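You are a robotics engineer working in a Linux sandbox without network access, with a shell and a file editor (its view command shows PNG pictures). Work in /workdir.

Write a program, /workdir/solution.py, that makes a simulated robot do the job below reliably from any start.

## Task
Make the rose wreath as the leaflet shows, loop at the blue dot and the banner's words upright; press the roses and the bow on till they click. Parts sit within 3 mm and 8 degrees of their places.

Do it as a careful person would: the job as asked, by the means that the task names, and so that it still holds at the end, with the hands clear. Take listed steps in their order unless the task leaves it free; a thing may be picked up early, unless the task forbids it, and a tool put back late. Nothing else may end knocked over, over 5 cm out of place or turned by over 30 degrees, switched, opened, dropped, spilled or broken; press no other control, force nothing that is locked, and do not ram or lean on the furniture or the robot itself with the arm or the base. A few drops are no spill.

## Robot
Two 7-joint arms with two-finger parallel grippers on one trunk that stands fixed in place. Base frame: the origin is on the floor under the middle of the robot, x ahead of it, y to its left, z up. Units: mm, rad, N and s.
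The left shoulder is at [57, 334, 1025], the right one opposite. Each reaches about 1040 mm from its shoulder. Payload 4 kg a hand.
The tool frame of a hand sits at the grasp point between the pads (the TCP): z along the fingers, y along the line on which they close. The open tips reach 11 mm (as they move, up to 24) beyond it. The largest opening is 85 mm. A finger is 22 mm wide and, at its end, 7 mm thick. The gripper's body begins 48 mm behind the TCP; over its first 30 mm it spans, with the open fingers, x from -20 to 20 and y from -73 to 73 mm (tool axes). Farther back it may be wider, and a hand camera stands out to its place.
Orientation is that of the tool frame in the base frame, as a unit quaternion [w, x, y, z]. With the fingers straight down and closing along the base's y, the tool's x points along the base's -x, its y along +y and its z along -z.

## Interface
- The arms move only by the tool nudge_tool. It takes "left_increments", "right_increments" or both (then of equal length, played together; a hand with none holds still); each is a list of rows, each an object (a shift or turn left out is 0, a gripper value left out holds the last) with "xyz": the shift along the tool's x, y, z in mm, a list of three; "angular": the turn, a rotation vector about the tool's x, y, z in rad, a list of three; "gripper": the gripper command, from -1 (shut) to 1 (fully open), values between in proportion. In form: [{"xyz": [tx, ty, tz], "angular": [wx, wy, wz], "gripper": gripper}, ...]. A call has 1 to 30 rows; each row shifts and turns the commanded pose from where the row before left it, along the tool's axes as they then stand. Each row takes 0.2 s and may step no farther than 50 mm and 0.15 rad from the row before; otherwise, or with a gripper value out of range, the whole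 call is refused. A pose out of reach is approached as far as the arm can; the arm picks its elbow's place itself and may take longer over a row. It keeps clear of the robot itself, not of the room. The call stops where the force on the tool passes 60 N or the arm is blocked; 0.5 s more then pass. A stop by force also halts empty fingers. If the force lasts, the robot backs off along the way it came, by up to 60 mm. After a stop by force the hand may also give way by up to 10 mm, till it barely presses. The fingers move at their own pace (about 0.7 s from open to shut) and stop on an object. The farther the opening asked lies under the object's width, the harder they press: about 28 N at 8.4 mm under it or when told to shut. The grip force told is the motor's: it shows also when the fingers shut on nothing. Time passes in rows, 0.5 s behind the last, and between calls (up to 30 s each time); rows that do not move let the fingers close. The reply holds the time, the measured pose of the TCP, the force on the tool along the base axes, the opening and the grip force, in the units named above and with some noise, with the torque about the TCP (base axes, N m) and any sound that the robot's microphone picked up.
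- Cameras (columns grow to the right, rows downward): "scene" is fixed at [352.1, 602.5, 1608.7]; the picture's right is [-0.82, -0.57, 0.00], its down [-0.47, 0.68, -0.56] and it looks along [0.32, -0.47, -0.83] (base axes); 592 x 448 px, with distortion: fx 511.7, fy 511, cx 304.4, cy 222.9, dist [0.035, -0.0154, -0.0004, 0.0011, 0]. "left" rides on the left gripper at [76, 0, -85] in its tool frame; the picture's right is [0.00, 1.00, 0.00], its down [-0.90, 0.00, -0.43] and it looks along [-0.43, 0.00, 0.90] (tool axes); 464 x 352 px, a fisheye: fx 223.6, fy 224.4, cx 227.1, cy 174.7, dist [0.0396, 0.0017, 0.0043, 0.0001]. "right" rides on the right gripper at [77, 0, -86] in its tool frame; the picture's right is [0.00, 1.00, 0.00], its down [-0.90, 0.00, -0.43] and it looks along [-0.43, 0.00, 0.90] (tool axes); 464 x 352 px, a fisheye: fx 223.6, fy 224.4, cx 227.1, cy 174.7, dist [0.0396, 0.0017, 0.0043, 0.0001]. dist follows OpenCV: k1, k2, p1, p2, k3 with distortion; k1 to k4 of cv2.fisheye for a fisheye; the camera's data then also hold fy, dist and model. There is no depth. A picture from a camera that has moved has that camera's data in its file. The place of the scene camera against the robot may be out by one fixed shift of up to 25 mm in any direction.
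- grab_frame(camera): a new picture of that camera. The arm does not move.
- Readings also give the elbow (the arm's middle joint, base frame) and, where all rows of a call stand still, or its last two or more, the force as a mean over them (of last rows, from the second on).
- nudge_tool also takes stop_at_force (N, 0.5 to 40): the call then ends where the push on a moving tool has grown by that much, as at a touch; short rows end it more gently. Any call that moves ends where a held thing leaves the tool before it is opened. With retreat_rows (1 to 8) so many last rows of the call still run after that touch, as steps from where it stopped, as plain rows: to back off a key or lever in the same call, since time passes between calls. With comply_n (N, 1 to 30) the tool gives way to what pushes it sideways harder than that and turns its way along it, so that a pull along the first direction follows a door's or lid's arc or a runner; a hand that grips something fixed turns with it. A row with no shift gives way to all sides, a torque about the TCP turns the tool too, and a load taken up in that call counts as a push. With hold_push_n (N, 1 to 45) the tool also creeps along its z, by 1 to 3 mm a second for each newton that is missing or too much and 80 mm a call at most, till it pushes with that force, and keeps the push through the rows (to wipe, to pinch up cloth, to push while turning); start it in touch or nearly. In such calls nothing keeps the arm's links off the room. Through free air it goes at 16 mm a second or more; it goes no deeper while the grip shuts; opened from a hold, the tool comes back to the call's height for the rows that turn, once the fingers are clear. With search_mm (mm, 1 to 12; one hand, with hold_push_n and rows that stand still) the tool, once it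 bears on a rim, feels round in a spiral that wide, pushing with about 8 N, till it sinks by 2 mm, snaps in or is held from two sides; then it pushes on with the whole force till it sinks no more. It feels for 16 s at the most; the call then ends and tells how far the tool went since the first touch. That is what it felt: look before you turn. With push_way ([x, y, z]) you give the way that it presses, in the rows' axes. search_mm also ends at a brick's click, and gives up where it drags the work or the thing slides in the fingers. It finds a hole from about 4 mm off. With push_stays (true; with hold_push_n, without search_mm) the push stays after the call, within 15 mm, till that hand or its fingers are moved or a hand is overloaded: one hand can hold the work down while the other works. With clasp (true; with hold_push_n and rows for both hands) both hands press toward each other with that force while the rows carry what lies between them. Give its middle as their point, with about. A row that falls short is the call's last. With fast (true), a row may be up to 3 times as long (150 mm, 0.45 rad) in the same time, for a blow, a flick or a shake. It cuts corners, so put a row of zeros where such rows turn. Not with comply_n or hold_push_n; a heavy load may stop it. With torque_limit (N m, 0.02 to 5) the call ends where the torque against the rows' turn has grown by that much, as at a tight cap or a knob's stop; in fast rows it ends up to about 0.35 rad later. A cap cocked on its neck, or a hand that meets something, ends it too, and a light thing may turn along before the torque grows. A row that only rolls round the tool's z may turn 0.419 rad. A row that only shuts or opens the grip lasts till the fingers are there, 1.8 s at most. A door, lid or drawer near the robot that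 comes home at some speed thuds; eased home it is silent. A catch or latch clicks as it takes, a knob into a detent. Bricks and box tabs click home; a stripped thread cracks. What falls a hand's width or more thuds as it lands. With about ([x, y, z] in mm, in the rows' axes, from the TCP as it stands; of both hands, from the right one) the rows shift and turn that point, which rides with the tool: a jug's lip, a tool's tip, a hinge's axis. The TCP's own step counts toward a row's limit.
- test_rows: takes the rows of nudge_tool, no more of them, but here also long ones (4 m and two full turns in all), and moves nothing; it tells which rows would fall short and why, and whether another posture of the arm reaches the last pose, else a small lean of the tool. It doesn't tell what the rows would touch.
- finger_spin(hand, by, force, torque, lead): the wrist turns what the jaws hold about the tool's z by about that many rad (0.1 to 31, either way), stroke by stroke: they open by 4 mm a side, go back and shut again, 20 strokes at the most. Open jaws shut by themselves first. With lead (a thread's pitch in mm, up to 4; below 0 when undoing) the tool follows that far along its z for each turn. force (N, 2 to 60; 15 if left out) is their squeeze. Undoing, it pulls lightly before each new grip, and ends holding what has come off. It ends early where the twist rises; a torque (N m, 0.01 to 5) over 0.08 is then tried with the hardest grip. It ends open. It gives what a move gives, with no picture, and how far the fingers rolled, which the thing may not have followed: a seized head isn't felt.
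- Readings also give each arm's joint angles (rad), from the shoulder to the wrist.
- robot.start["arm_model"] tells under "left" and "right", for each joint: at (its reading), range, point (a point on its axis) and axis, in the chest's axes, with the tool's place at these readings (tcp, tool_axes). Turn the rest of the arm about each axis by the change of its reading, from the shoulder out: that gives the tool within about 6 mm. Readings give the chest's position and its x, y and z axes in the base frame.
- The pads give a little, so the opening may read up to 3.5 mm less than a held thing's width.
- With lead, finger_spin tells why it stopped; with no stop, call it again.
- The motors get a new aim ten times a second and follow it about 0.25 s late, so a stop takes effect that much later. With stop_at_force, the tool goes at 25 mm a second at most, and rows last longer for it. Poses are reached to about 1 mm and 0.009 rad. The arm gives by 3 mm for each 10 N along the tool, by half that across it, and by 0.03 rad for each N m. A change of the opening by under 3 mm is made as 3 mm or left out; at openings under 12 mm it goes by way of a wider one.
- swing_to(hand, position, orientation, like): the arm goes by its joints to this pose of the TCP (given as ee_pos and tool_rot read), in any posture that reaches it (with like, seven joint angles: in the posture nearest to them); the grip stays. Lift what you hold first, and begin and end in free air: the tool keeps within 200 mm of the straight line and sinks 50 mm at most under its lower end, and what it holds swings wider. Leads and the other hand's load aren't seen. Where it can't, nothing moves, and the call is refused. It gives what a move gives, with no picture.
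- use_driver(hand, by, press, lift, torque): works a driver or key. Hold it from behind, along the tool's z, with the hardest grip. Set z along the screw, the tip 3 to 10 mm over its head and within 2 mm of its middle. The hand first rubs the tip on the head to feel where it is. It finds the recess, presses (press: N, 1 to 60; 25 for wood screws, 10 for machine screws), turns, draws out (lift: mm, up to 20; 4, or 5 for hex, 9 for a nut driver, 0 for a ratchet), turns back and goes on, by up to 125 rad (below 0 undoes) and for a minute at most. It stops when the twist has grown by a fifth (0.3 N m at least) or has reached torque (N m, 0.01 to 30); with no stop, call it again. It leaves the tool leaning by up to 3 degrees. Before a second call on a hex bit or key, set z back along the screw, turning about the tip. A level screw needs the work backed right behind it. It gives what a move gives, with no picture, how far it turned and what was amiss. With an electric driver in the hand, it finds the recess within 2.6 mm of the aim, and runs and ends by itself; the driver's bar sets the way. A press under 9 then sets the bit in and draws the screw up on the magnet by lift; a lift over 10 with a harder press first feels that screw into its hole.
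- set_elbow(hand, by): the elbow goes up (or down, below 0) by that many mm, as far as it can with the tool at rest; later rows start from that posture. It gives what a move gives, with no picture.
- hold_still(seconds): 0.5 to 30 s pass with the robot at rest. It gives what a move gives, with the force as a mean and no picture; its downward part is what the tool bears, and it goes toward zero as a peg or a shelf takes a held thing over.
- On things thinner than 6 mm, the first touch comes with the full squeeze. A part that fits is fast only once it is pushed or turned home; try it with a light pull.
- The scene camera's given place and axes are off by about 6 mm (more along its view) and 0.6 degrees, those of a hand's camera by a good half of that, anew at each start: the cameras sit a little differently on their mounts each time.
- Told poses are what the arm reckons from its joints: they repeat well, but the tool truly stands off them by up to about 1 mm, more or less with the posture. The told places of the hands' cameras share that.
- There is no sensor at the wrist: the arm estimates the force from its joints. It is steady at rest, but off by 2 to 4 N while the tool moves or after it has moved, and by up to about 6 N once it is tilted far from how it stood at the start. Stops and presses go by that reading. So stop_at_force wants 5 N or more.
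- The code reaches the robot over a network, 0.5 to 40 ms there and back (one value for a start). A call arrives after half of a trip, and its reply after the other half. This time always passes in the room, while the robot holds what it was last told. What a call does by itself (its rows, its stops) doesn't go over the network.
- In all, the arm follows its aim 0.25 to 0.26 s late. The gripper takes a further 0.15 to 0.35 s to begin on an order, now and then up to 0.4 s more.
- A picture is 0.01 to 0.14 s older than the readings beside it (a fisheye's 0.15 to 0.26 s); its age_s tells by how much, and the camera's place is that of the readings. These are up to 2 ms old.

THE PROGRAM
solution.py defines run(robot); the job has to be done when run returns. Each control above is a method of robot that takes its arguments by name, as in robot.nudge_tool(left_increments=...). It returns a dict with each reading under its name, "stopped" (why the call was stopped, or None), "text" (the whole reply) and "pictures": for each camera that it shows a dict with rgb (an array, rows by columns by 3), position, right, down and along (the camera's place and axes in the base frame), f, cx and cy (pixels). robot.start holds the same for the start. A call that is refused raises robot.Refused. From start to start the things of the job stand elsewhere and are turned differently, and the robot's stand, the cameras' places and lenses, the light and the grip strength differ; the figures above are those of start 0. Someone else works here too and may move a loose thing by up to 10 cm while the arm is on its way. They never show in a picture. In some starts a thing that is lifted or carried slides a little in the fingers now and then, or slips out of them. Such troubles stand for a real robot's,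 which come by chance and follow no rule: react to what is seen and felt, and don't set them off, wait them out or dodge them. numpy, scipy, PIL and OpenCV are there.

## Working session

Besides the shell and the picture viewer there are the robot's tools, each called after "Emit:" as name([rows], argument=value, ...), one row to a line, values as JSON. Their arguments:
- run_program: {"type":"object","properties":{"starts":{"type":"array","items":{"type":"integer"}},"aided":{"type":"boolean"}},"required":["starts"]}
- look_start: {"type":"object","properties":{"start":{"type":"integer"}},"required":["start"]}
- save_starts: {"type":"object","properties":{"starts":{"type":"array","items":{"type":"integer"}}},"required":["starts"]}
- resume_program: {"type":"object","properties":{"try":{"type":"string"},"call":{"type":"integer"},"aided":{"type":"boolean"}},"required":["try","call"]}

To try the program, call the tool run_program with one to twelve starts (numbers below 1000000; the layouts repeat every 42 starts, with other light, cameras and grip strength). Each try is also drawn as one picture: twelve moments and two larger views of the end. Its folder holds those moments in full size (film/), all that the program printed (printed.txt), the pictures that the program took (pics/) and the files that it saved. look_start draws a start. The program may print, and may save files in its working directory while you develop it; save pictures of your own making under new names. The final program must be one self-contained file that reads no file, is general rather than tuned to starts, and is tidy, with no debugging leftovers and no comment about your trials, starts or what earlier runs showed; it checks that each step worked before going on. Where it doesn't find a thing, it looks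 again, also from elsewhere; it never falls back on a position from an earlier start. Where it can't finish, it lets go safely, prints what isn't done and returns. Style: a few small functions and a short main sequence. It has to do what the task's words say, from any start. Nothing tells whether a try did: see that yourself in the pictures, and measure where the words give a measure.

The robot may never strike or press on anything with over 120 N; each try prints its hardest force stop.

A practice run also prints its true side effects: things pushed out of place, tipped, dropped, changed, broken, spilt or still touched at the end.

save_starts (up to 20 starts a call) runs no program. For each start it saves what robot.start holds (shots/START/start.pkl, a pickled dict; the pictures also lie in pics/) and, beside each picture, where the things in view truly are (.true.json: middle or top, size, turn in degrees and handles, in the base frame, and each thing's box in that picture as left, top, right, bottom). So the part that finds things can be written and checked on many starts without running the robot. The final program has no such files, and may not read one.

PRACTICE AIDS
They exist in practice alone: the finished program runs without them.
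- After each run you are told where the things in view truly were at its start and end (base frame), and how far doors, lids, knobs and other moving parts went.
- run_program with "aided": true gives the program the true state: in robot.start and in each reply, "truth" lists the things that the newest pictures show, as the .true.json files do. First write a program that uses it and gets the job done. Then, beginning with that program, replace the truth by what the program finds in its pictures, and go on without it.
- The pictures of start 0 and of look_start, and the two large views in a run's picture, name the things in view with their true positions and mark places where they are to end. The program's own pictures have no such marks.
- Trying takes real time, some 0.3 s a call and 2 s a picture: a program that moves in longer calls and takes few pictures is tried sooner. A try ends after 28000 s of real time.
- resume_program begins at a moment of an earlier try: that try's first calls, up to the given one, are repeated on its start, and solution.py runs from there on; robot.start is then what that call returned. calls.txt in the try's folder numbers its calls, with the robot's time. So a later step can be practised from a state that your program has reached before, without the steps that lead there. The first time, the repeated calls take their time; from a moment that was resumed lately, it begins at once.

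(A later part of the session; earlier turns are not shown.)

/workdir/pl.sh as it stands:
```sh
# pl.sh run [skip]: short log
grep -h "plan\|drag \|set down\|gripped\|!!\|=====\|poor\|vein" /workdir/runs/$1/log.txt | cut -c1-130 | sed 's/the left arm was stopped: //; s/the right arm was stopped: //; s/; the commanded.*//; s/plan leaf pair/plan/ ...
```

```bash
cd /workdir; sed -n 296,420p p/7_job.py
```

```text
    side = bench.home + [0, 300 * arm.sign, 0]
    grid = level_grid(side - 200, side + 200, BOARD, 2.)
    bare = overlay(arm.survey + arm.close_up, 'board', grid) > .7
    room = 2 * ndimage.distance_transform_edt(bare)
    score = np.minimum(room, 45) - np.maximum(0, apart(grid, SHOULDER[arm.side]) - 560) / 10
    return grid[np.unravel_index(score.argmax(), score.shape)]


def inside_board(arm, at):
    """How far inside the board's edge a place lies; below 0 outside."""
    return cv2.pointPolygonTest(arm.board, tuple(map(float, at[:2])), True)


def rested(arm, kind, pose):
    """A nearly level pose made level, and put on the table or the board if it is about there."""
    if kind is LEAF and slant_of(pose) > 174:
        over = frame(7.4 * UP) @ turn('x', 180)
        return rested(arm, kind, pose @ over) @ over
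    if slant_of(pose) > (15 if kind in ROSES else 6):
        return pose
    at = carry(pose, kind.contact) - kind.contact
    on_board = at[2] > 752.3 if kind in (LOOP, LEAF) else inside_board(arm, at) + np.clip(2 * (at[2] - 753), -5, 5) > -6.5
    floor = BOARD if on_board else TABLE
    return frame([*at[:2], floor if at[2] < floor + (9 if kind in ROSES else 3.5) else at[2]]) @ turn('z', heading_of(pose[:3, 0]))


def recognise(bench, arm, kind, lead, wary):
    """Looks for a part near a lead, from more sides if it may not stand upright. Gives the views, its pose and the misfit."""
    views = [bench.without_done(view) for view in [arm.look_at(carry(lead, kind.contact), 185)] if view]
    near = [pose for pose in sightings(kind, views, lead[:3, 3], 130, 2.) if is_loose(bench, kind, pose)] if views else []
    if not near:
        return views, lead, np.inf
    guesses = [min(near, key=lambda pose: apart(pose[:3, 3], lead[:3, 3]))]
    if kind is WHITE:
        guesses.append(min(tipped_roses(views, guesses[0][:3, 3]), key=Patch(views[0], kind, guesses[0], 50).misfit))
    part, misfit = min((fit(kind, views, guess, (8, 8, 6, kind.rolls, 6, 20), (4, 3, 3, 2, 2)) for guess in guesses), key=lambda found: found[1])
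    note('first', part, misfit)
    fallen = slant_of(part) > 8 or kind in (LOOP, LEAF) and part[2, 3] < BOARD + 3.5
    if misfit < .75 and (wary or fallen or misfit > .11) and kind is not BANNER:
        heading = arm.heading(arm.pose)
        more = [arm.look_at(carry(part, kind.middle), 165, heading + by, aside, -.35) for by, aside in ((90, .35), (180, 0), (270, -.35))]
        views += [bench.without_done(view) for view in more if view]
        part, misfit = identify(kind, views, part)
        if kind is LEAF and misfit > .2:
            (upper, lower), both = untangle(kind, views, part)
            note('untangle', upper, lower, both, misfit)
            if both < min(.25, .6 * misfit):
                bench.beneath.append((kind, lower))
                views, part, misfit = [view.disregard(kind, lower) for view in views], upper, both
        if kind is LEAF:
            part = by_its_vein(views, part)
    if kind is BANNER and part[1, 0] > 0:
        part = part @ turn('z', 180)
    return views, part, misfit


def is_on_edge(kind, part):
    return kind in (LOOP, LEAF) and abs(part[2, 1]) > .3


def is_hemmed_in(bench, kind, part, hindrance):
    """Whether a fallen part is better slid clear before it is gripped; on the wreath that is a last resort."""
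    fallen = slant_of(part) > 35 if kind.top else kind is not BANNER and carry(part, kind.contact)[2] < BOARD + 9.3
    on_wreath = HOOP_IN < apart(carry(part, kind.middle), bench.centre()) < HOOP_OUT
    return hindrance > 30 if on_wreath else fallen and (is_on_edge(kind, part) or hindrance > (12 if kind in ROSES else 4))


def examine(bench, arm, kind, lead, peg, attempt):
    """Looks at a part, at last from over its grip.

    Gives its pose, the tool's pose, the hold (None if it has to be dragged clear) and whether it can go straight to its peg.
    """
    arm.grip(kind.gap)
    bench.beneath.clear()
    views, part, misfit = recognise(bench, arm, kind, lead, attempt > 0)
    bench.clutter, arm.close_up = [clutter_round(kind, views, part)] if len(views) > 1 else [], views
    hover, noise = None, attempt / 2
    for _ in range(4):
        if misfit > min(.3 + .03 * attempt, .45) * (1 if kind is not WHITE else .85 if slant_of(part) > 50 else .6):
            note('poor', part, misfit)
            return None
        cost, hindrance, tool, hold = choose_grip(bench, arm, kind, rested(arm, kind, part), place_of(bench.hoop, kind, peg), noise)
        direct = kind is BANNER or cost < 12 + 4 * attempt and slant_of(part) < (15 if kind in ROSES else 40)
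        if not direct:
            cost, hindrance, tool, hold = choose_grip(bench, arm, kind, rested(arm, kind, part), None, noise)
        note('plan', kind.name, part, misfit, direct, cost, hindrance, hold.gap, arm.angles(tool))
        if (attempt % 5 < 4 or cost > 70) and is_hemmed_in(bench, kind, part, hindrance + max(0, cost - 50)):
            return part, tool, None, False
        if cost > 70:
            return None
        if hover is not None and np.linalg.norm((tool @ frame(-32 * UP) - hover)[:3, 3]) < 12 and angle_between(tool, hover) < 20:
            return part, tool, hold, direct
        hover = tool @ frame(-32 * UP)
        arm.travel(hover, max(hover[2, 3] + 20, 850))
        views.append(bench.without_done(arm.look()))
        part, misfit = fit(kind, views, part, (5, 5, 8, kind.rolls, 6, 10))
        level = rested(arm, kind, part)
        if level is not part:
            part, misfit = fit(kind, views, level, (5, 5, .1 if level[2, 3] in (TABLE, BOARD) else 3, .2, .2, 10), (1.5, .7, .7))
        noise = 0
    return None


def finger_tips_on(bench, arm, spots, steepest=30):
    """The easiest pose in which the shut finger tips touch one of some spots from above; the first spot is preferred."""
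    heading = arm.heading(arm.pose)
    tools = np.array([tool_pose(spot, heading + by, tilt) @ frame([-min(tilt, 8), 0, -tip_reach(0)])
                      for spot in spots for by in range(-180, 180, 15) for tilt in range(0, steepest + 1, 5)])
    costs = arm.strain(tools, 0, own=spots[0]) + abs(arm.roll(tools) - arm.roll(arm.pose)) / 60
    costs += 3 * clash(tools, 0, bench.obstacles(spots[0])) + np.repeat(apart(spots, spots[0]) / 3, len(tools) / len(spots))
    return tools[costs.argmin()]


def way_out(bench, arm, kind, part):
    """The shift that takes a part past the things round it to where there is most room for the fingers."""
    points, contact = carry(part, kind.points), carry(part, kind.contact)
    filled = KDTree(np.concatenate([(points[span, None, :2] + points[span, :2]).reshape(-1, 2) / 2 for span, _ in kind.spans]))
    things = bench.obstacles(contact)

    def worth(way):
        rubbing = sum(max(0, 3 - filled.query((things - share * way)[:, :2])[0].min(initial=3)) for share in (.25, .5, .75, 1))
        over_edge = max(0, min(contact[0], arm.board[:, 0].min() + 15) - (contact + way)[0])
        room = apart(things, contact + way).min(initial=min(26 + kind.gap / 4, 8 + abs(inside_board(arm, contact + way))))
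        toppling = (.3 * abs(way @ part[:3, 2]) - .1 * way @ part[:3, 2]) * is_on_edge(kind, part)
        return room + toppling - 3 * rubbing - over_edge - 30 * (bench.skyline.at(points + way).max() > 830) - apart(way, 0) / 10
```

```bash
cd /workdir; cat p/1_base.py p/2_view.py p/3_kinds.py; cat mkx.py x2.py; cat dev.py
```

```text
from contextlib import suppress
from copy import deepcopy
from functools import cache
from itertools import product

import cv2
import numpy as np
from scipy import ndimage
from scipy.optimize import least_squares
from scipy.spatial import KDTree
from scipy.spatial.transform import Rotation

TABLE, BOARD, HOOP_TOP, PEG_TOP = 750., 756., 760., 780.5
HOOP_OUT, HOOP_IN, PEG_CIRCLE, DOT, COLLAR = 114., 70.8, 92., 11.7, 16.
SHOULDER = {'left': np.array([60., 330., 1025.]), 'right': np.array([60., -330., 1025.])}
UP = np.array([0., 0., 1.])
DOWN = np.diag([-1., 1., -1.])
ELBOW_UP = [-.4, .5, -.9, 1.5, .4, 1.4, 2.5]
CAMERA_AT = np.array([76.8, 0., -85.5])
CAMERA_AXES = Rotation.from_euler('zy', [90, -25.485], degrees=True).as_matrix()


class Trouble(Exception):
    """A step did not go as expected."""


# ---------------------------------------------------------------- geometry

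def frame(at=(0, 0, 0), axes=np.eye(3)):
    pose = np.eye(4)
    pose[:3, :3], pose[:3, 3] = axes, at
    return pose


def turn(axis, degrees):
    i, j = {'x': (1, 2), 'y': (2, 0), 'z': (0, 1)}[axis]
    c, s = np.cos(np.radians(degrees)), np.sin(np.radians(degrees))
    pose = np.eye(4)
    pose[[i, i, j, j], [i, j, i, j]] = c, -s, s, c
    return pose


def carry(pose, points):
    return points @ np.swapaxes(pose[..., :3, :3], -1, -2) + (pose[:3, 3] if pose.ndim == 2 else pose[..., None, :3, 3])


def raised(pose, by):
    return frame(by * UP) @ pose


def tool_pose(at, heading, tilt=0, lean=0):
    """Fingers down, turned to a heading, tilted about their closing line and leant across it."""
    return frame(at) @ turn('z', heading) @ turn('y', -tilt) @ turn('x', lean) @ frame(axes=DOWN)


def unit(degrees):
    a = np.radians(degrees)
    return np.stack([np.cos(a), np.sin(a), 0 * a], -1)


def heading_of(v):
    return np.degrees(np.arctan2(v[..., 1], v[..., 0]))


def slant_of(pose):
    return np.degrees(np.arccos(np.clip(pose[..., 2, 2], -1, 1)))


def wrapped(degrees, period=360):
    return (degrees + period / 2) % period - period / 2


def angle_between(a, b):
    return np.degrees(np.arccos(np.clip(((a * b)[..., :3, :3].sum((-1, -2)) - 1) / 2, -1, 1)))


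def apart(a, b):
    return np.linalg.norm((np.asarray(a) - b)[..., :2], axis=-1)


def box(xs, ys, zs):
    return np.array(list(product(xs, ys, zs)), float)


def lathe(*rings):
    return np.concatenate([r * unit(np.arange(0, 360, 20.)) + z * UP for r, z in rings])


def level_grid(low, high, z, step):
    x, y = np.meshgrid(np.arange(low[0], high[0], step), np.arange(low[1], high[1], step), indexing='ij')
    return np.stack([x, y, np.full_like(x, z)], -1)


def tip_reach(opening):
    return np.interp(opening, [0, 16, 30, 44, 60, 85], [24.1, 24.3, 23.6, 22.1, 18.9, 10.8])


def finger_pieces(opening):
    """Convex pieces that hold the fingers, in the tool frame."""
    y, z = opening / 2, tip_reach(opening)
    one = [box((-11, 11), (y, y + 7), (z - 38, z)),
           np.r_[box((-8, 8), (y + 6, y + 12), (z - 7,)), box((-13, 13), (y + 4, y + 19), (z - 44,))],
           np.r_[box((-15, 15), (y + 3, y + 36), (z - 46,)), box((-19, 19), (7, 52 + y / 2), (-72,))]]
    return one + [piece * [1, -1, 1] for piece in one]


# ---------------------------------------------------------------- pictures

def ramp(value, low, high):
    return np.clip((value - low) / (high - low), 0, 1)


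def fill(image, pixels, value):
    cv2.fillConvexPoly(image, cv2.convexHull(np.int32(pixels * 16)), value, cv2.LINE_8, 4)


class View:
    """One picture of a hand camera, with the means to go between pixels and places."""

    def __init__(self, picture, opening):
        self.raw = picture['rgb'].astype(np.float32)
        self.focal = np.array([picture['f'], picture['fy']])
        self.centre = np.array([picture['cx'], picture['cy']])
        self.dist, self.opening = picture['dist'], opening
        axes = np.array([picture['right'], picture['down'], picture['along']]).T
        self.tool = frame(picture['position'], Rotation.from_matrix(axes @ CAMERA_AXES.T).as_matrix()) @ frame(-CAMERA_AT)
        self.correct(np.zeros(6), np.ones(3))

    def mount(self, error):
        """Applies the error of the camera's mount: three shifts in mm and three turns in 1/100 rad."""
        self.at = carry(self.tool, CAMERA_AT + error[:3])
        self.axes = self.tool[:3, :3] @ Rotation.from_rotvec(error[3:] / 100).as_matrix() @ CAMERA_AXES
        return self

    def correct(self, error, gains):
        self.mount(error)
        self.rgb, self.masks, self.taken = self.raw * np.float32(gains), {}, {}
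        v, u = np.indices(self.raw.shape[:2])
        hidden = np.uint8((np.hypot(u - self.centre[0], v - self.centre[1]) > 240) | (v > 305))
        for piece in finger_pieces(self.opening):
            fill(hidden, self.pixels(carry(self.tool, piece)), 1)
        hidden[[0, -1]] = hidden[:, [0, -1]] = 1
        self.open = np.float32(1 - cv2.dilate(hidden, np.ones((5, 5))))
        self.bare = self.open.copy()
        return self

    def stretch(self, angle):
        return np.polyval([*self.dist[::-1], 1], angle * angle)

    def pixels(self, points):
        q = (points - self.at) @ self.axes
        r = np.hypot(q[..., :1], q[..., 1:2]) + 1e-9
        angle = np.minimum(np.arctan2(r, q[..., 2:]), 1.5)
        return self.centre + self.focal * q[..., :2] * angle * self.stretch(angle) / r

    def on_level(self, pixels, z):
        q = (pixels - self.centre) / self.focal
        angle = r = np.hypot(q[..., :1], q[..., 1:]) + 1e-9
        for _ in range(5):
            angle = r / self.stretch(angle)
        ray = np.concatenate([q / r * np.sin(angle), np.cos(angle)], -1) @ self.axes.T
        return self.at + ray * (z - self.at[2]) / ray[..., 2:]

    def sample(self, image, points):
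        uv = np.float32(self.pixels(points))
        flat = uv.reshape(-1, uv.shape[-2], 2)
        return cv2.remap(image, flat[..., 0], flat[..., 1], cv2.INTER_LINEAR).reshape(uv.shape[:-1] + image.shape[2:])

    def ignore(self, colour, points):
        fill(self.taken.setdefault(colour, np.zeros_like(self.open)), self.pixels(points), 1)

    def disregard(self, kind, pose):
        """Marks where a known part shows, so that it is not taken for another part or for the hoop."""
        points = carry(pose, kind.points)
        for span, index in kind.spans:
            if index is not None:
                self.ignore(kind.colours[index % 2], points[span])
                fill(self.bare, self.pixels(points[span]), 0)
        return self

    def clear(self, colour):
        """Where a colour can tell something of a loose part."""
        return self.open * (1 - cv2.dilate(self.taken.get(colour, 0 * self.open), disc(7)))

    def mask(self, colour):
        """How much each pixel has of a colour, from 0 to 1."""
        if colour not in self.masks:
            red, green, blue = np.moveaxis(cv2.GaussianBlur(self.rgb, (0, 0), .7), -1, 0)
            light = red + green + blue + 6
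            self.masks[colour] = np.float32(COLOURS[colour]((red - green) / light, (blue - green) / light, np.log(light)))
        return self.masks[colour]


def disc(size):
    return cv2.getStructuringElement(cv2.MORPH_ELLIPSE, (size, size))


def closed(image, kernel):
    return cv2.morphologyEx(image, cv2.MORPH_CLOSE, kernel)


def opened(image, kernel):
    return cv2.morphologyEx(image, cv2.MORPH_OPEN, kernel)


def clutter(*shares):
    """Coloured things, and small pale ones on the board."""
    board, coloured = COLOURS['board'](*shares), np.max([COLOURS[colour](*shares) for colour in ('green', 'blue', 'yellow', 'reddish')], 0)
    return (1 - board) * closed(np.maximum(board, coloured), disc(25))


def white_petals(a, b, light):
    """They have the table's hue, but are full of edges, and either amid the board or dark and with fine folds."""
    hue = COLOURS['pale'](a, b, light)
    edges = cv2.erode(closed(cv2.GaussianBlur(np.hypot(*np.gradient(light)), (0, 0), 1), disc(15)), disc(5))
    folds = hue * ramp(closed(light, disc(9)) - light, .02, .06)
    dark = ramp(light - np.percentile(light, 90), -.2, -.5) * cv2.dilate(opened(closed(folds, disc(13)), disc(11)), disc(7))
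    amid = closed(opened(COLOURS['board'](a, b, light), disc(7)), np.ones((61, 61)))
    return opened(closed(hue * ramp(edges, .012, .028) * np.maximum(dark, amid), disc(5)), disc(7))


# a and b are the shares by which red and blue exceed green, light is the logarithm of the brightness
COLOURS = {
    'green': lambda a, b, light: ramp(a, .01, -.08) * ramp(b, -.03, -.07),
    'blue': lambda a, b, light: ramp(b - a, -.04, .12) * ramp(b, -.08, -.03),
    'yellow': lambda a, b, light: ramp(b, -.13, -.21) * ramp(a, 0, .04),
    'reddish': lambda a, b, light: ramp(a + b, .02, .09) * ramp(a, .03, .07),
    'deep red': lambda a, b, light: ramp(a, .26, .34),
    'white': white_petals,
    'pale': lambda a, b, light: ramp(a - b, .21, .15) * ramp(abs(a - .04), .07, .04) * ramp(b, -.03, -.05),
    'even': lambda a, b, light: ramp(cv2.dilate(np.hypot(*np.gradient(light)), disc(3)), .04, .015),
    'paper': lambda a, b, light: ramp(b, -.055, -.038) * ramp(a, -.05, -.02) * ramp(a, .10, .06),
    'table': lambda a, b, light: ramp(a - b, .18, .15) * ramp(light - np.percentile(light, 90), -1., -.8),
    'board': lambda a, b, light: ramp(abs(a - .13), .06, .04) * ramp(abs(b + .12), .055, .04),
    'clutter': clutter,
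}


# ---------------------------------------------------------------- the parts

class Kind:
    """A sort of part. Its frame has the origin under its hole, z up and y along the line on which the fingers close.

    pieces: convex point sets, each with the index of its colour (None for a hole)
    period: the turn after which it looks the same; headings: the turns at which it can be held or put on
    contact, depth: how high it is held and how far the finger tips go past that
    gap, squeeze: the opening to come down with, and the widest and narrowest one to close to
    give: a tilt and a lean of the hand against the part that are still comfortable
    seat, twist: its height on the wreath and its turn from the peg's radius; top: where it is pressed, if it clicks
    rolls: by how many degrees it is apt to be off level about its x
    """

    def __init__(self, name, colours, pieces, *, period, headings, contact, depth, gap, squeeze, give, seat, twist,
                 top=None, rolls=6):
        self.name, self.colours, self.period, self.headings = name, colours, period, headings
        self.contact, self.depth, self.gap, self.squeeze, self.give = contact * UP, depth, gap, squeeze, give
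        self.seat, self.twist, self.top, self.rolls = seat, twist, top, rolls
        self.points = np.concatenate([points for points, _ in pieces])
        self.middle = (self.points.min(0) + self.points.max(0)) / 2
        ends = np.cumsum([0] + [len(points) for points, _ in pieces])
        self.spans = [(slice(a, b), index) for a, b, (_, index) in zip(ends, ends[1:], pieces)]

    def footprint(self, heading, step):
        """The part seen from above, on a grid of that step."""
        half = int(np.abs(self.points).max() / step) + 6
        image = np.zeros((2 * half + 1,) * 2, np.uint8)
        for span, index in self.spans:
            if index in (0, 2):
                fill(image, carry(turn('z', heading), self.points[span])[:, 1::-1] / step + half, 1)
        return image


def banner_pieces():
    strips = [(box((x, x + 20.5), (-14, 14), (0, 3)), 0) for x in np.arange(-102.5, 102, 20.5)]
    return strips + [(lathe((3.5, 1.5)) + (x, 0, 0), None) for x in (-90.6, 90.6)]


def loop_pieces():
    ring = [np.array([r * unit(a + b) + (32.6, 0, z) for b in (0, 30) for r in (8, 13.1) for z in (.7, 2.7)]) for a in range(0, 360, 30)]
    return [(points, 0) for points in [lathe((7.7, 0), (7.7, 10.6)), box((6, 22), (-5, 5), (.7, 2.7))] + ring]


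def leaf_pieces():
    blade = np.array([(x, side * y, 4 + x / 13) for x, y in ((6, 2), (18.4, 10.8), (28.2, 8.7), (40, 0)) for side in (-1, 1)])
    return [(lathe((7.5, 0), (7.5, 7.4)), 0), (blade, 0), (blade * [-1, 1, 1], 0)]


def rose_pieces():
    petal = np.array([r * unit(a) + 26.1 * UP for r, a in ((10, 0), (24.5, 9), (24.5, -9), (21.9, 28), (21.9, -28))] + [(9, 0, 12)])
    outside = [lathe((13.5, 10.3), (20.5, 26))] + [carry(turn('z', a), petal) for a in range(0, 360, 72)]
    return [(lathe((6.8, 0), (6.8, 10.3)), 1), (lathe((20.5, 26), (19.5, 28.5), (11.6, 33.1)), 0)] + [(points, 2) for points in outside]


def bow_pieces():
    t = np.linspace(0, np.pi, 9)
    edge = np.c_[29.6 * np.sin(t), 4.5 + 7.1 * np.sin(t), 15.8 + 9.3 * np.sin(2 * t) * np.abs(np.sin(t)) ** 1.2]
    half = [np.r_[edge[i:i + 2], edge[i:i + 2] * [1, -1, 1]] for i in range(8)]
    half.append(carry(turn('z', 23), np.r_[box((-5, 6), (0,), (11.6,)), box((-5, 6), (-34,), (7.7,))]))
    ribbon = half + [points * [-1, 1, 1] for points in half] + [box((-5.6, 5.6), (-7.2, 7.2), (11, 22.6))]
    return [(lathe((6.8, 0), (6.8, 10.3)), 1)] + [(points, 0) for points in ribbon]


BANNER = Kind('banner', ['paper'], banner_pieces(), period=180, headings=[0], contact=1.5, depth=6, gap=45, squeeze=[26],
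              give=(14, 3), seat=760, twist=-90, rolls=.5)
LOOP = Kind('loop', ['blue'], loop_pieces(), period=360, headings=[0], contact=6.5, depth=4.5, gap=30, squeeze=[0],
            give=(14, 3), seat=760, twist=0)
LEAF = Kind('leaf pair', ['green'], leaf_pieces(), period=180, headings=[0, 180], contact=4.5, depth=3.5, gap=30, squeeze=[0],
            give=(14, 3), seat=763, twist=20)
BOW = Kind('bow', ['blue', 'green'], bow_pieces(), period=360, headings=[0], contact=18, depth=5, gap=34, squeeze=[20, 12],
           give=(12, 5), seat=772, twist=-90, top=25)
WHITE, PINK, YELLOW, RED = ROSES = [
    Kind(name + ' rose', [colour, 'green'], rose_pieces(), period=72, headings=range(0, 360, 15), contact=28, depth=16, gap=58,
         squeeze=[42.8, 36], give=(25, 0), seat=772, twist=0, top=35.5)
    for name, colour in (('white', 'white'), ('pink', 'reddish'), ('yellow', 'yellow'), ('red', 'reddish'))]

# The leaflet's steps; pegs count anticlockwise from the blue dot.
STEPS = ([(BANNER, 0), (LOOP, 0)] + [(LEAF, peg) for peg in range(1, 9)]
         + [(WHITE, 1), (WHITE, 6), (PINK, 2), (PINK, 5), (YELLOW, 3), (YELLOW, 8), (RED, 4), (RED, 7), (BOW, 0)])


# mkx.py run tailfile : dev solution = program + hooks(without run) + calibration of that run + tail
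import sys,pickle,glob,re,zlib,base64
import numpy as np
d=pickle.load(open(f'runs/{sys.argv[1]}/rec.pkl','rb'))
cal={v['side']:(np.round(v['error'],3).tolist(),np.round(v['gains'],3).tolist()) for v in d['views']}
src=''.join(open(f).read()+'\n' for f in sorted(glob.glob('p/*.py')))
h=re.sub(r'\nLIFT=.*','\nLIFT=0',open('hooks.py').read())
sky=base64.b64encode(zlib.compress(pickle.dumps(d['sky'].astype(np.int16))))
src+=h+f'\nimport zlib,base64\nSKY={sky}\nCAL={cal}\nHOOP={d["hoop"].tolist()}\n'+'''
def setup(robot):
    b=Bench(robot); _B[0]=b; b.hoop=np.array(HOOP); b.home=b.centre()
    for a in b.arms: a.error,a.gains=map(np.array,CAL[a.side]); a.board=np.float32([[400,-600],[900,-600],[900,600],[400,600]])
    b.skyline.height=pickle.loads(zlib.decompress(base64.b64decode(SKY)))*1.; b.drawn_to=1e3; b.skyline.carve=lambda v:None
    return b
'''+open(sys.argv[2]).read()+'\n'+' '.join(sys.argv[3:])+'\n'
open('solution.py','w').write(src)
def _run(robot):
    b=setup(robot); b.done=STEPS[:N0]; kind=STEPS[N0][0]; arm=b.right if kind.top else b.left
    b.home=np.r_[HOME,HOOP_TOP] if HOME else b.home
    arm.pose=arm.measured(); arm.grip(40); arm.go(raised(arm.pose,30))
    first=next(search(b,arm,kind)); arm.leads[kind].insert(0,first)
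    if LEAD: arm.leads[kind].insert(0,frame([*LEAD,TABLE]))
    for k,p in STEPS[N0:N1]: put_on(b,k,p)
HOME=None
import glob
for f in sorted(glob.glob('/workdir/p/[1-8]_*.py')): exec(compile(open(f).read()+'\n',f,'exec'))
from data import *
def hoop_gain(V,H):
    pts=np.r_[H[:2],760]+np.array([80,105.])[:,None,None]*unit(np.arange(0,360,6.))
    c=np.concatenate([v.sample(v.raw,pts)[v.sample(v.open,pts)>.9] for v in V]); l=np.median(np.log((c+1)/(c[:,1:2]+1)),0)
    return np.exp([.17,0,-.41]-l)
def show(p,pose,s=3):
    v=p.view; h,w=p.seen.shape[:2]; im=cv2.resize(bgr(v.rgb[p.low[1]:p.low[1]+h,p.low[0]:p.low[0]+w]*(.6+.4*p.weight[...,:1])),None,fx=s,fy=s,interpolation=cv2.INTER_CUBIC)
    d=p.drawn(pose)[0]; m=np.zeros((h,w,3),np.float32); m[...,:min(3,d.shape[2])]=p.seen[...,:3]*255
    m=cv2.resize(m.astype(np.uint8),None,fx=s,fy=s,interpolation=cv2.INTER_CUBIC)
    for c in range(d.shape[2]):
        cs,_=cv2.findContours(np.uint8(cv2.resize(d[...,c],None,fx=s,fy=s,interpolation=cv2.INTER_CUBIC)>.5),cv2.RETR_LIST,cv2.CHAIN_APPROX_NONE)
        cv2.drawContours(im,cs,-1,(255,0,255),1); cv2.drawContours(m,cs,-1,(0,0,255),1)
    return im,m
def tile(ims,out,cols,size=200):
    A=[]
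    for i in ims:
        f=size/max(i.shape[:2]); A.append(cv2.resize(i,None,fx=f,fy=f,interpolation=cv2.INTER_AREA))
    mont(A,out,cols,1)
def survey_views(s,P,n,pre):
    x=pickle.load(open('cal.pkl','rb'))[s,n][0]; g=hoop_gain([View(P[f'{n}h{i}'],85).mount(x[:6]) for i in range(10)],x[6:8])
    return [View(P[k],85).correct(x[:6],g) for k in P if k.startswith(pre)],np.r_[x[6:8],760]
KINDS={k.name:k for k in [BANNER,LOOP,LEAF,BOW]+ROSES}
class Rec:
    def __init__(s,run):
        s.dir=sorted(glob.glob(f'/workdir/runs/{run}*'))[-1] if '_' not in run else '/workdir/runs/'+run
        d=pickle.load(open(s.dir+'/rec.pkl','rb')); s.__dict__.update(d); s.c={}
    def v(s,i):
        if i not in s.c:
            d=s.views[i]; s.c[i]=View(dict(d['pic'],rgb=cv2.imdecode(d['pic']['rgb'],1)),d['opening']).correct(d['error'],d['gains']); s.c[i].n=i
        return s.c[i]
def pf(a): return '<%.1f %.1f %.1f|%.0f %.1f %.1f>'%(*a[:3,3],*Rotation.from_matrix(a[:3,:3]).as_euler('ZYX',degrees=True))
def note(*a): print(*a,end=' ')
```

```bash
cd /workdir; sh pl.sh 057_start13 | cut -c1-220 | head -80
```

```text
c11 ===== white rose 6 t 788.60
c12 poor <980.0 -403.0 756.0|48.0 0.0 0.0> inf
c22 plan white rose <795.3 -226.3 755.6|-168.9 -59.6 -21.4> 0.19 False 27.21 0.00 58 [-182.1 23.4 -11.2]
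c24 plan white rose <795.2 -226.0 755.3|167.7 -63.2 -2.9> 0.20 False 24.20 0.00 58 [-191.6 9.4 -29.6]
c26 plan white rose <795.1 -225.9 755.4|165.5 -63.3 -2.1> 0.21 False 25.40 0.00 58 [-193.7 7.1 -34.6]
c31 gripped 43.20 12.10
c32 set down <575.1 -285.2 760.0|117.8 -22.0 18.6> [-213.4 -48.9 -48.6]
c46 plan white rose <577.0 -285.9 760.8|-177.8 -59.9 -25.1> 0.05 False 3.36 0.00 58 [-206.8 4.9 12.0]
c48 plan white rose <576.9 -285.9 761.3|-173.5 -58.7 -28.4> 0.11 False 2.90 0.00 58 [-205.3 6.4 11.2]
c55 gripped 41.50 9.20
c56 set down <590.9 -365.9 756.0|134.8 0.1 -0.1> [-240.0 -43.3 -25.0]
c70 plan white rose <589.7 -366.4 755.1|-9.2 -0.4 -1.6> 0.02 True 0.05 0.00 58 [-264.2 0.0 0.0]
c72 plan white rose <589.5 -365.7 756.0|-8.7 -0.0 -0.0> 0.03 True 0.00 0.00 58 [-263.7 0.0 0.0]
c77 gripped 42.40 9.00
```

```bash
cd /workdir; grep -n "free_spot" p/*.py; sed -n 288,303p p/7_job.py; cat ed.py; cat p/4_fit.py
```

```text
p/7_job.py:294:def free_spot(bench, arm):
p/7_job.py:577:    spot, options = free_spot(bench, arm), []
    """How to take a part so that it can be brought to its goal, or without one stood up: the cost, the hindrance, the tool's pose and the hold."""
    options = [(cost, hindrance, tool, hold) for hold in holds_of(kind)
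               for tool, cost, hindrance in zip(*weigh_grips(bench, arm, kind, hold, part, goal))]
    return min(options, key=lambda option: option[0] + noise * bench.dice.random())


def free_spot(bench, arm):
    """The emptiest place of the board."""
    side = bench.home + [0, 300 * arm.sign, 0]
    grid = level_grid(side - 200, side + 200, BOARD, 2.)
    bare = overlay(arm.survey + arm.close_up, 'board', grid) > .7
    room = 2 * ndimage.distance_transform_edt(bare)
    score = np.minimum(room, 45) - np.maximum(0, apart(grid, SHOULDER[arm.side]) - 560) / 10
    return grid[np.unravel_index(score.argmax(), score.shape)]


def sub(f,*pairs):
    s=open(f).read()
    for a,b in zip(pairs[::2],pairs[1::2]):
        assert s.count(a)==1,(f,a,s.count(a)); s=s.replace(a,b)
    open(f,'w').write(s)
def between(f,a,b,new):
    s=open(f).read(); i=s.index(a); j=s.index(b,i) if b else len(s); open(f,'w').write(s[:i]+new+s[j:])
B,V,K,F,H,A,J,M=['/workdir/p/'+n+'.py' for n in '1_base 2_view 3_kinds 4_fit 5_hoop 6_arm 7_job 9_main'.split()]
# ---------------------------------------------------------------- finding parts in pictures

class Patch:
    """The piece of a picture round a part, to be compared with the part's outline."""

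    def __init__(self, view, kind, pose, margin=16):
        self.view, self.kind = view, kind
        uv = view.pixels(carry(pose, kind.points))
        self.low = np.clip(uv.min(0) - margin, 0, np.subtract(view.open.shape[::-1], 24)).astype(int)
        high = np.maximum(uv.max(0) + margin, self.low + 16).astype(int)
        window = np.s_[self.low[1]:high[1], self.low[0]:high[0]]
        self.weight = np.dstack([view.clear(colour)[window] * weight for colour, weight in zip(kind.colours, (1, 1.7))])
        self.seen = np.dstack([view.mask(colour)[window] for colour in kind.colours])
        self.pale, self.even = view.mask('pale')[window], view.mask('even')[window]

    def drawn(self, pose):
        """The part's colours at a pose, and where its smooth outside shows."""
        points = carry(pose, self.kind.points)
        uv = (self.view.pixels(points) - self.low) * 3 + 1
        distance = np.linalg.norm(points - self.view.at, axis=1)
        image = np.zeros((*np.multiply(self.pale.shape, 3), 3), np.uint8)
        for span, index in sorted(self.kind.spans, key=lambda piece: 0 if piece[1] is None else -distance[piece[0]].mean()):
            fill(image, uv[span], (255 * (index in (0, 2)), 255 * (index == 1), 255 * (index == 2)))
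        small = cv2.GaussianBlur(np.float32(cv2.resize(image, self.pale.shape[::-1], interpolation=cv2.INTER_AREA)) / 255, (0, 0), .8)
        return small[..., :self.seen.shape[2]], small[..., 2]

    def difference(self, drawn, outside):
        """The outside of a white rose has the table's colour, so anything pale may be that, but its outline has to be on an edge."""
        if self.kind is not WHITE:
            return (drawn - self.seen) * self.weight
        bloom, stalk = np.moveaxis(drawn, -1, 0)
        wrong = bloom - np.maximum(self.seen[..., 0], .8 * outside * self.pale)
        return np.dstack([np.maximum(wrong, .5 * wrong), stalk - self.seen[..., 1], 8 * bloom * (1 - bloom) * self.even]) * self.weight[..., [0, 1, 0]]

    def residual(self, pose, blur):
        return cv2.GaussianBlur(self.difference(*self.drawn(pose)), (0, 0), blur).ravel()

    def misfit(self, *poses):
        """How much of the part and its near surroundings disagrees with the picture, as a share of the part."""
        drawn, outside = (np.max(images, 0) for images in zip(*map(self.drawn, poses)))
        near = cv2.dilate(drawn.sum(-1), np.ones((13, 13)))[..., None] > .5
        return ((self.difference(drawn, outside) ** 2 * near).sum() + 30) / ((drawn * self.weight).sum() + 30)


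def fit(kind, views, pose, slack, blurs=(3, 3, 1.5, 1.5, 1.5, .7, .7, .7)):
    """Moves a pose till the part's outline matches the views; slack is how far off it may be, in mm and degrees about its axes."""
    patches = [Patch(view, kind, pose) for view in views]
    stiffness = 8 / np.square(slack)

    def posed(x):
        return pose @ frame(kind.contact + x[:3], Rotation.from_rotvec(np.radians(x[3:])).as_matrix()) @ frame(-kind.contact)

    def residual(x, blur):
        sunk = max(0, TABLE - 2 - carry(posed(x), kind.points)[:, 2].min())
        return np.concatenate([patch.residual(posed(x), blur) for patch in patches] + [[2 * len(views) * sunk]])

    x = np.zeros(6)
    for count, blur in enumerate(blurs):
        steps = np.array([.7, .7, .9, 2, 2, 1.5]) * (-1) ** count
        now = residual(x, blur)
        slope = np.array([(residual(x + step, blur) - now) for step in np.diag(steps)]) / steps[:, None]
        x -= np.clip(np.linalg.solve(slope @ slope.T + np.diag(stiffness), slope @ now + stiffness * x), -5 * abs(steps), 5 * abs(steps))
    return posed(x), max(patch.misfit(posed(x)) for patch in patches)


def drift(before, after, pixel):
    """By how many pixels the pattern round a pixel has moved between two pictures, and how alike they are there."""
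    def pattern(view, size):
        light = np.log(cv2.getRectSubPix(view.raw.sum(-1), (size, size), tuple(map(float, pixel))) + 20)
        return np.tanh(15 * (cv2.GaussianBlur(light, (0, 0), 1) - cv2.GaussianBlur(light, (0, 0), 2.5)))

    _, likeness, _, at = cv2.minMaxLoc(cv2.matchTemplate(pattern(after, 65), pattern(before, 45), cv2.TM_CCOEFF_NORMED))
    return apart(at, 10), likeness


def overlay(views, colour, grid):
    """A colour's map on a level grid, taken mostly from the views that look straight down on each place."""
    total, weights = 0, 1e-9
    for view in views:
        weight = view.sample(view.clear(colour), grid) * (100 / np.linalg.norm(grid - view.at, axis=-1)) ** 5
        total, weights = total + weight * view.sample(view.mask(colour), grid), weights + weight
    return np.float32(total / weights)


def sightings(kind, views, centre, reach, step=3.):
    """Rough poses at which the views show something like the part, the likeliest first."""
    grid = level_grid(centre - reach - 110, centre + reach + 110, BOARD + 8 + .6 * kind.contact[2], step)
    seen = overlay(views, kind.colours[0], grid)
    if kind is WHITE:  # of one that lies on its side, little but the stalk may stand out
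        seen = np.maximum(seen, .4 * cv2.dilate(opened(overlay(views, 'green', grid), disc(3)), disc(int(36 / step))))
    headings = np.arange(0, kind.period, 6 if kind is BANNER else 12)
    scores = []
    for heading in headings:
        inside = kind.footprint(heading, step)
        around = cv2.dilate(inside, np.ones((7, 7))) - inside
        scores.append(cv2.filter2D(seen, -1, inside / inside.sum() - around / around.sum()))
    score, best = np.max(scores, 0), np.argmax(scores, 0)
    peaks = (score == ndimage.maximum_filter(score, int(50 / step))) & (score > .18) & (np.abs(grid - centre)[..., :2].max(-1) < reach)
    if kind in (PINK, RED):
        peaks &= (cv2.blur(overlay(views, 'deep red', grid), (7, 7)) > .5 * cv2.blur(seen, (7, 7))) == (kind is RED)
    found = []
    for i, j in np.argwhere(peaks)[np.argsort(-score[peaks])]:
        peak = np.zeros_like(seen)
        peak[i, j] = 1
        covered = cv2.dilate(peak, kind.footprint(headings[best[i, j]], step)[::-1, ::-1])
        if seen[covered > 0].mean() > .7 * score[i, j]:  # else it is mostly a part that has been found already
            found.append(frame([*grid[i, j, :2], BOARD + (0 if kind.top else 8)]) @ turn('z', headings[best[i, j]]))
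            seen *= 1 - cv2.dilate(covered, disc(5))
    return found


def clutter_round(kind, views, pose):
    """Points on whatever else shows round a part, such as the pins of the board; they rise toward the middle of each patch."""
    grid = level_grid(pose[:3, 3] - 80, pose[:3, 3] + 80, BOARD + 7, 2.)
    votes = 0
    for view in views:
        free = cv2.erode(deepcopy(view).disregard(kind, pose).bare, disc(7))
        votes = votes + view.sample(free * (cv2.dilate(view.mask('clutter'), disc(3)) - .45), grid)
    inside = ndimage.distance_transform_edt(closed(np.uint8(votes > .3), disc(3)))
    return (grid + 3 * np.clip(inside - 2, 0, 2)[..., None] * UP)[(inside > 0) & (inside < 4.5)]


def tipped_roses(views, near):
    """The ways in which a rose can lie on its side with its stalk at the greenest spot near a place."""
    grid = level_grid(near - 40, near + 40, BOARD + 4, 1.)
    green = cv2.GaussianBlur(overlay(views, 'green', grid), (0, 0), 4)
    stalk = grid[np.unravel_index(green.argmax(), green.shape)]
    return [frame(stalk) @ turn('z', heading) @ turn('y', 60) @ frame(-4 * UP) for heading in range(0, 360, 10)]


def distinct(poses, axes):
    """Leaves out each pose whose axes point nearly as those of an earlier one."""
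    kept = []
    for pose in poses:
        if all((pose * other)[:3, axes].sum(0).min() < .96 for other in kept):
            kept.append(pose)
    return kept


def identify(kind, views, pose):
    """Tries a part in all orientations about a rough pose; gives the pose that suits the views best, and its misfit."""
    pose, _ = fit(kind, views, pose, (10, 10, 20, 6, 6, 20), (5, 4, 4, 3, 3, 2))
    patches = [Patch(view, kind, pose, 40) for view in views]
    guesses = [frame(carry(pose, kind.middle), axes) @ frame(-kind.middle) for axes in Rotation.random(900, 0).as_matrix()]
    guesses += tipped_roses(views, carry(pose, kind.middle)) if kind in ROSES else []
    guesses.sort(key=lambda guess: sum(np.square(patch.residual(guess, 4)).sum() for patch in patches))
    guesses = distinct(guesses[:200], [2] if kind in ROSES else [0, 2])
    guesses[14:] = [pose, pose @ frame(kind.middle) @ turn('x', 180) @ frame(-kind.middle)]
    tries = [fit(kind, views, guess, (8, 8, 8, 20, 20, 20), (4, 3, 3, 2, 2, 1.5, 1.5)) for guess in guesses]
    note('tries', *sorted({(round(float(m), 3), int(slant_of(p))) for p, m in tries})[:8])
    afloat = [max(0, carry(pose, kind.points)[:, 2].min() - BOARD - 1) * (kind in ROSES) for pose, _ in tries]
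    return tries[np.argmin([misfit + slant_of(pose) / 20000 + by / 150 for (pose, misfit), by in zip(tries, afloat)])]


def by_its_vein(views, leaf):
    """The pose of a leaf pair that lies about flat, turned over if its pale veins, which show on the upper side only, say so."""
    blades = np.array([[[(side * x, y, 4 + x / 13) for y in np.arange(-4, 4.1, .5)] for x in range(11, 32)] for side in (-1, 1)])
    across = np.concatenate([np.log(view.sample(view.raw[..., 0], carry(leaf, blades)) + 10).mean(1) for view in views])
    veined = np.median((across[:, 4:-4] - np.maximum(across[:, :-8], across[:, 8:])).max(1)) > .035
    middle = frame(5.7 * UP)
    note('vein', (across[:, 4:-4] - np.maximum(across[:, :-8], across[:, 8:])).max(1) * 100, slant_of(leaf))
    if slant_of(leaf) > 145 if veined else slant_of(leaf) < 35 and (leaf @ middle)[2, 3] < BOARD + 10.5:
        return fit(LEAF, views, leaf @ middle @ turn('x', 180) @ np.linalg.inv(middle), (3, 3, 3, 6, 6, 6))[0]
    return leaf


def untangle(kind, views, pose):
    """Explains what shows about a pose as two parts lying across each other; gives their poses, the upper first, and the misfit."""
    level = frame(pose[:3, 3]) @ turn('z', heading_of(pose[:3, 0]))
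    guesses = [level @ frame([x, y, 0]) @ turn('z', by) for x, y, by in product(range(-48, 49, 6), range(-30, 31, 5), range(0, 180, 12))]
    patch = Patch(views[0], kind, pose, 70)
    seen = (patch.seen * patch.weight)[::2, ::2].ravel()
    drawn = np.array([(patch.drawn(guess)[0] * patch.weight)[::2, ::2].ravel() for guess in guesses])
    inside = np.argsort(drawn @ (1 - seen) / (drawn.sum(1) + 1))[:150]
    errors = [np.square(np.maximum(drawn[index], drawn[inside]) - seen).sum(1) for index in inside]
    pair = [guesses[inside[index]] for index in np.unravel_index(np.argmin(errors), np.shape(errors))]
    for _ in range(6):
        rest = [deepcopy(view).disregard(kind, pair[0]) for view in views]
        pair = [fit(kind, rest, pair[1], (5, 5, 6, 8, 8, 10), (3, 2, 1.5, 1.5))[0], pair[0]]
    return sorted(pair, key=lambda part: -part[2, 3]), max(Patch(view, kind, pose, 70).misfit(*pair) for view in views)
```

```bash
cd /workdir; cat p/5_hoop.py
```

```text
# ---------------------------------------------------------------- the hoop and the room round it

def hoop_pose(x):
    return frame([x[0], x[1], 0]) @ turn('z', x[2])


def place_of(hoop, kind, peg):
    """Where a part belongs on the wreath."""
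    radius = PEG_CIRCLE * np.cos(np.radians(80)) if kind is BANNER else PEG_CIRCLE
    return hoop_pose(hoop) @ turn('z', 40 * peg) @ frame([radius, 0, kind.seat]) @ turn('z', kind.twist)


def spot_hoop(views):
    """Rough place of the hoop: where an outer and an inner circle of edges lie, turned to where the band is bluest."""
    grid = level_grid((330, -420), (980, 420), HOOP_TOP - 2, 3.)
    k = level_grid((-126, -126), (127, 127), 0, 3.)
    r = apart(k, 0) + 1e-6
    ring = np.exp(-(r - HOOP_OUT) ** 2 / 18) / HOOP_OUT - np.exp(-(r - HOOP_IN) ** 2 / 18) / HOOP_IN
    ring /= np.abs(ring).sum()
    score = 0
    for view in views:
        gx, gy = np.gradient(cv2.GaussianBlur(np.log(view.sample(view.raw, grid)[..., 2] + 10), (0, 0), 1))
        size = np.hypot(gx, gy) + .03
        score = score + cv2.filter2D(gx / size, -1, ring * k[..., 0] / r) + cv2.filter2D(gy / size, -1, ring * k[..., 1] / r)
    centre = grid[np.unravel_index(score.argmax(), score.shape)]
    band = centre + np.linspace(82, 102, 6)[:, None, None] * unit(np.arange(360.))
    blueness = 0
    for view in views:
        red, _, blue = np.moveaxis(view.sample(view.raw, band) + 10, -1, 0)
        blueness = blueness + (view.sample(view.open, band) * np.maximum(0, np.log(blue / red))).mean(0)
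    return np.r_[centre[:2], ndimage.gaussian_filter1d(blueness, 5, mode='wrap').argmax()], score.max() / len(views)


def hoop_circles(hoop):
    centre = np.r_[hoop[:2], HOOP_TOP]
    return (centre, HOOP_OUT), (centre, HOOP_IN), (centre + (PEG_CIRCLE + .7) * unit(hoop[2]), DOT)


def edge_pixels(view, centre, radius, reach):
    """Pixels on the outline of the hoop or of the blue dot, near where it is expected; their heights; and pixels per mm there."""
    out = unit(np.arange(0, 360, 6 if radius == DOT else 2))
    rim = centre + radius * out
    out = -out if radius == HOOP_IN else out
    if radius != DOT:
        rim[((view.at - rim) * out).sum(1) > 0, 2] = TABLE
    steps = np.arange(-reach - 2, reach + 2.1, .25)
    along = np.cross(out, UP)[:, None, None] * np.linspace(-1, 1, 5)[:, None, None] * min(1.5, radius / 15)
    colour = view.sample(view.rgb, rim[:, None, None] + out[:, None, None] * steps[:, None] + along).mean(1) + 3
    red, green, blue = np.moveaxis(colour, -1, 0)
    level = (red - blue) / colour.sum(-1) if radius == DOT else blue / blue.mean(1, keepdims=True)
    slope = ndimage.gaussian_filter1d(level, 2, axis=1, order=1)
    row, peak = np.arange(len(out)), slope[:, 8:-8].argmax(1) + 8
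    a, b, c = (slope[row, peak + i] for i in (-1, 0, 1))
    found = rim + out * (steps[peak] + .25 * np.clip(.5 * (a - c) / (a - 2 * b + c - 1e-9), -1, 1))[:, None]
    inside, outside = (np.log(colour[row, peak + i] / green[row, peak + i, None]) for i in (-8, 8))
    good = (b > .01) & (b >= np.maximum(a, c)) & (view.sample(view.bare, found) > .9)
    if radius == DOT:
        good &= (inside[:, 2] > inside[:, 0]) & (outside[:, 0] > outside[:, 2])
    else:
        good &= (abs(inside[:, 0] - .2) < .15) & (outside[:, 2] > inside[:, 2] + .08) & (outside[:, 2] < -.12)
    found -= .7 * out * (found[:, 2:] == TABLE)  # the width of the shadow at the foot
    pixels = view.pixels(found)
    return pixels[good], found[good, 2:], apart(view.pixels(found + out), pixels)[good]


def fit_hoop(views, hoop, reaches, calibrate=False):
    """Fits the hoop's x, y and turn to its edges, and with calibrate also the camera's mount. Tells how many edge points agree."""
    x = np.r_[hoop, np.zeros(6 * calibrate)]
    slack = np.array([5, 5, 1, 6, 6, 6, 1.5, 1.5, 1.5])[:len(x)]

    def gaps(x):
        seen = [view.mount(x[3:]) if calibrate else view for view in views]
        return np.concatenate([(apart(view.on_level(pixels, z), centre) - radius) * scale for view, found in zip(seen, edges)
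                               for (pixels, z, scale), (centre, radius) in zip(found, hoop_circles(x))])

    for reach in reaches:
        edges = [[edge_pixels(view, *circle, reach) for circle in hoop_circles(x)] for view in views]
        before = np.r_[x[:3], np.zeros(6 * calibrate)]
        x = least_squares(lambda x: np.r_[gaps(x), (x - before) / slack], x, loss='soft_l1', f_scale=.5).x
        agreeing = (abs(gaps(x)) < .8).sum()
    return x, agreeing


def spot_peg(view, tip, ground, base):
    """Where the tip of a free peg shows, near where it is expected; None if it does not.

    The peg rises from that height, out of a pale or blue disc of radius base, or else out of a collar or the banner.
    """
    grid = level_grid(tip - 30, tip + 30, PEG_TOP, .25)
    k = level_grid((-22, -22), (22.1, 22.1), 0, .25)
    foot = (view.at - tip) * (PEG_TOP - ground) / (view.at[2] - ground)
    shaft = np.min([apart(k, share * foot) for share in np.linspace(0, 1, 11)], 0) < 3
    red, green, blue = np.moveaxis(np.log(view.sample(view.rgb, grid) + 5), -1, 0)
    if base:
        beyond = apart(k, foot) * (view.at[2] - ground) / (view.at[2] - PEG_TOP) - base
        inside, around = (abs(beyond + 1.5) < 1.5) & ~shaft, (abs(beyond - 1.5) < 1.5) & ~shaft
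        image = 2 * blue - 1.4 * red
    else:
        inside, around = shaft, (apart(k, foot) < 6) & ~shaft
        image = np.clip(2 * red - green - blue, -.2, .5) * .7 + .3 * red * (ground > 765)
    score = cv2.filter2D(image, -1, inside / inside.sum() - around / around.sum())
    score[apart(grid, tip) > 9] = 0
    found = grid[np.unravel_index(score.argmax(), score.shape)]
    note('peg', found - tip, score.max(), foot)
    return found if score.max() > (.33 if ground > 765 else .18) else None


def white_balance(views, hoop):
    """Gains that give the hoop's band its known colour."""
    band = np.r_[hoop[:2], HOOP_TOP] + np.array([80, 105.])[:, None, None] * unit(np.arange(0, 360, 6.))
    colours = np.concatenate([view.sample(view.raw, band)[view.sample(view.open, band) > .9] for view in views]) + 1
    return np.exp([.17, 0, -.41] - np.median(np.log(colours / colours[:, 1:2]), 0))


class Skyline:
    """How high pale things such as the leaflet may stand: lines of sight that end on bare wood vote for free air."""

    LOW, STEP, LEVELS = np.array([150., -850.]), 8., np.arange(TABLE, 1000, 10)

    def __init__(self):
        self.grid = level_grid(self.LOW, (1100, 850), 0, self.STEP)
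        self.votes = np.zeros(self.grid.shape[:2] + self.LEVELS.shape)
        self.height = np.where(self.grid[..., 0] < 400, TABLE, 1040.)

    def carve(self, view):
        pale = cv2.blur(view.mask('paper'), (5, 5))
        labels, _ = ndimage.label(opened(np.uint8((pale < .5) & (view.open > 0)), np.ones((21, 21))))
        vote = np.float32(np.where((labels > 0) & (np.bincount(labels.ravel()) > 6000)[labels], 1, -.5 * pale * view.open))
        for level, z in enumerate(self.LEVELS[self.LEVELS < view.at[2] - 40]):
            self.votes[..., level] += view.sample(vote, self.grid + z * UP)
        free = (self.votes > 0) & (ndimage.minimum_filter1d(self.votes, 7, origin=-3) >= 0) | (self.grid[..., :1] < 400)
        height = np.where(free.any(-1), self.LEVELS[free.argmax(-1)], 1040.)
        # what could not be seen past is taken to rise steeply, like the leaflet
        self.height = np.minimum(height, 795 + 2.75 * self.STEP * ndimage.distance_transform_edt(height > 795))

    def at(self, points):
        index = np.clip(np.round((points[..., :2] - self.LOW) / self.STEP), 0, np.subtract(self.height.shape, 1)).astype(int)
        return self.height[index[..., 0], index[..., 1]]
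```

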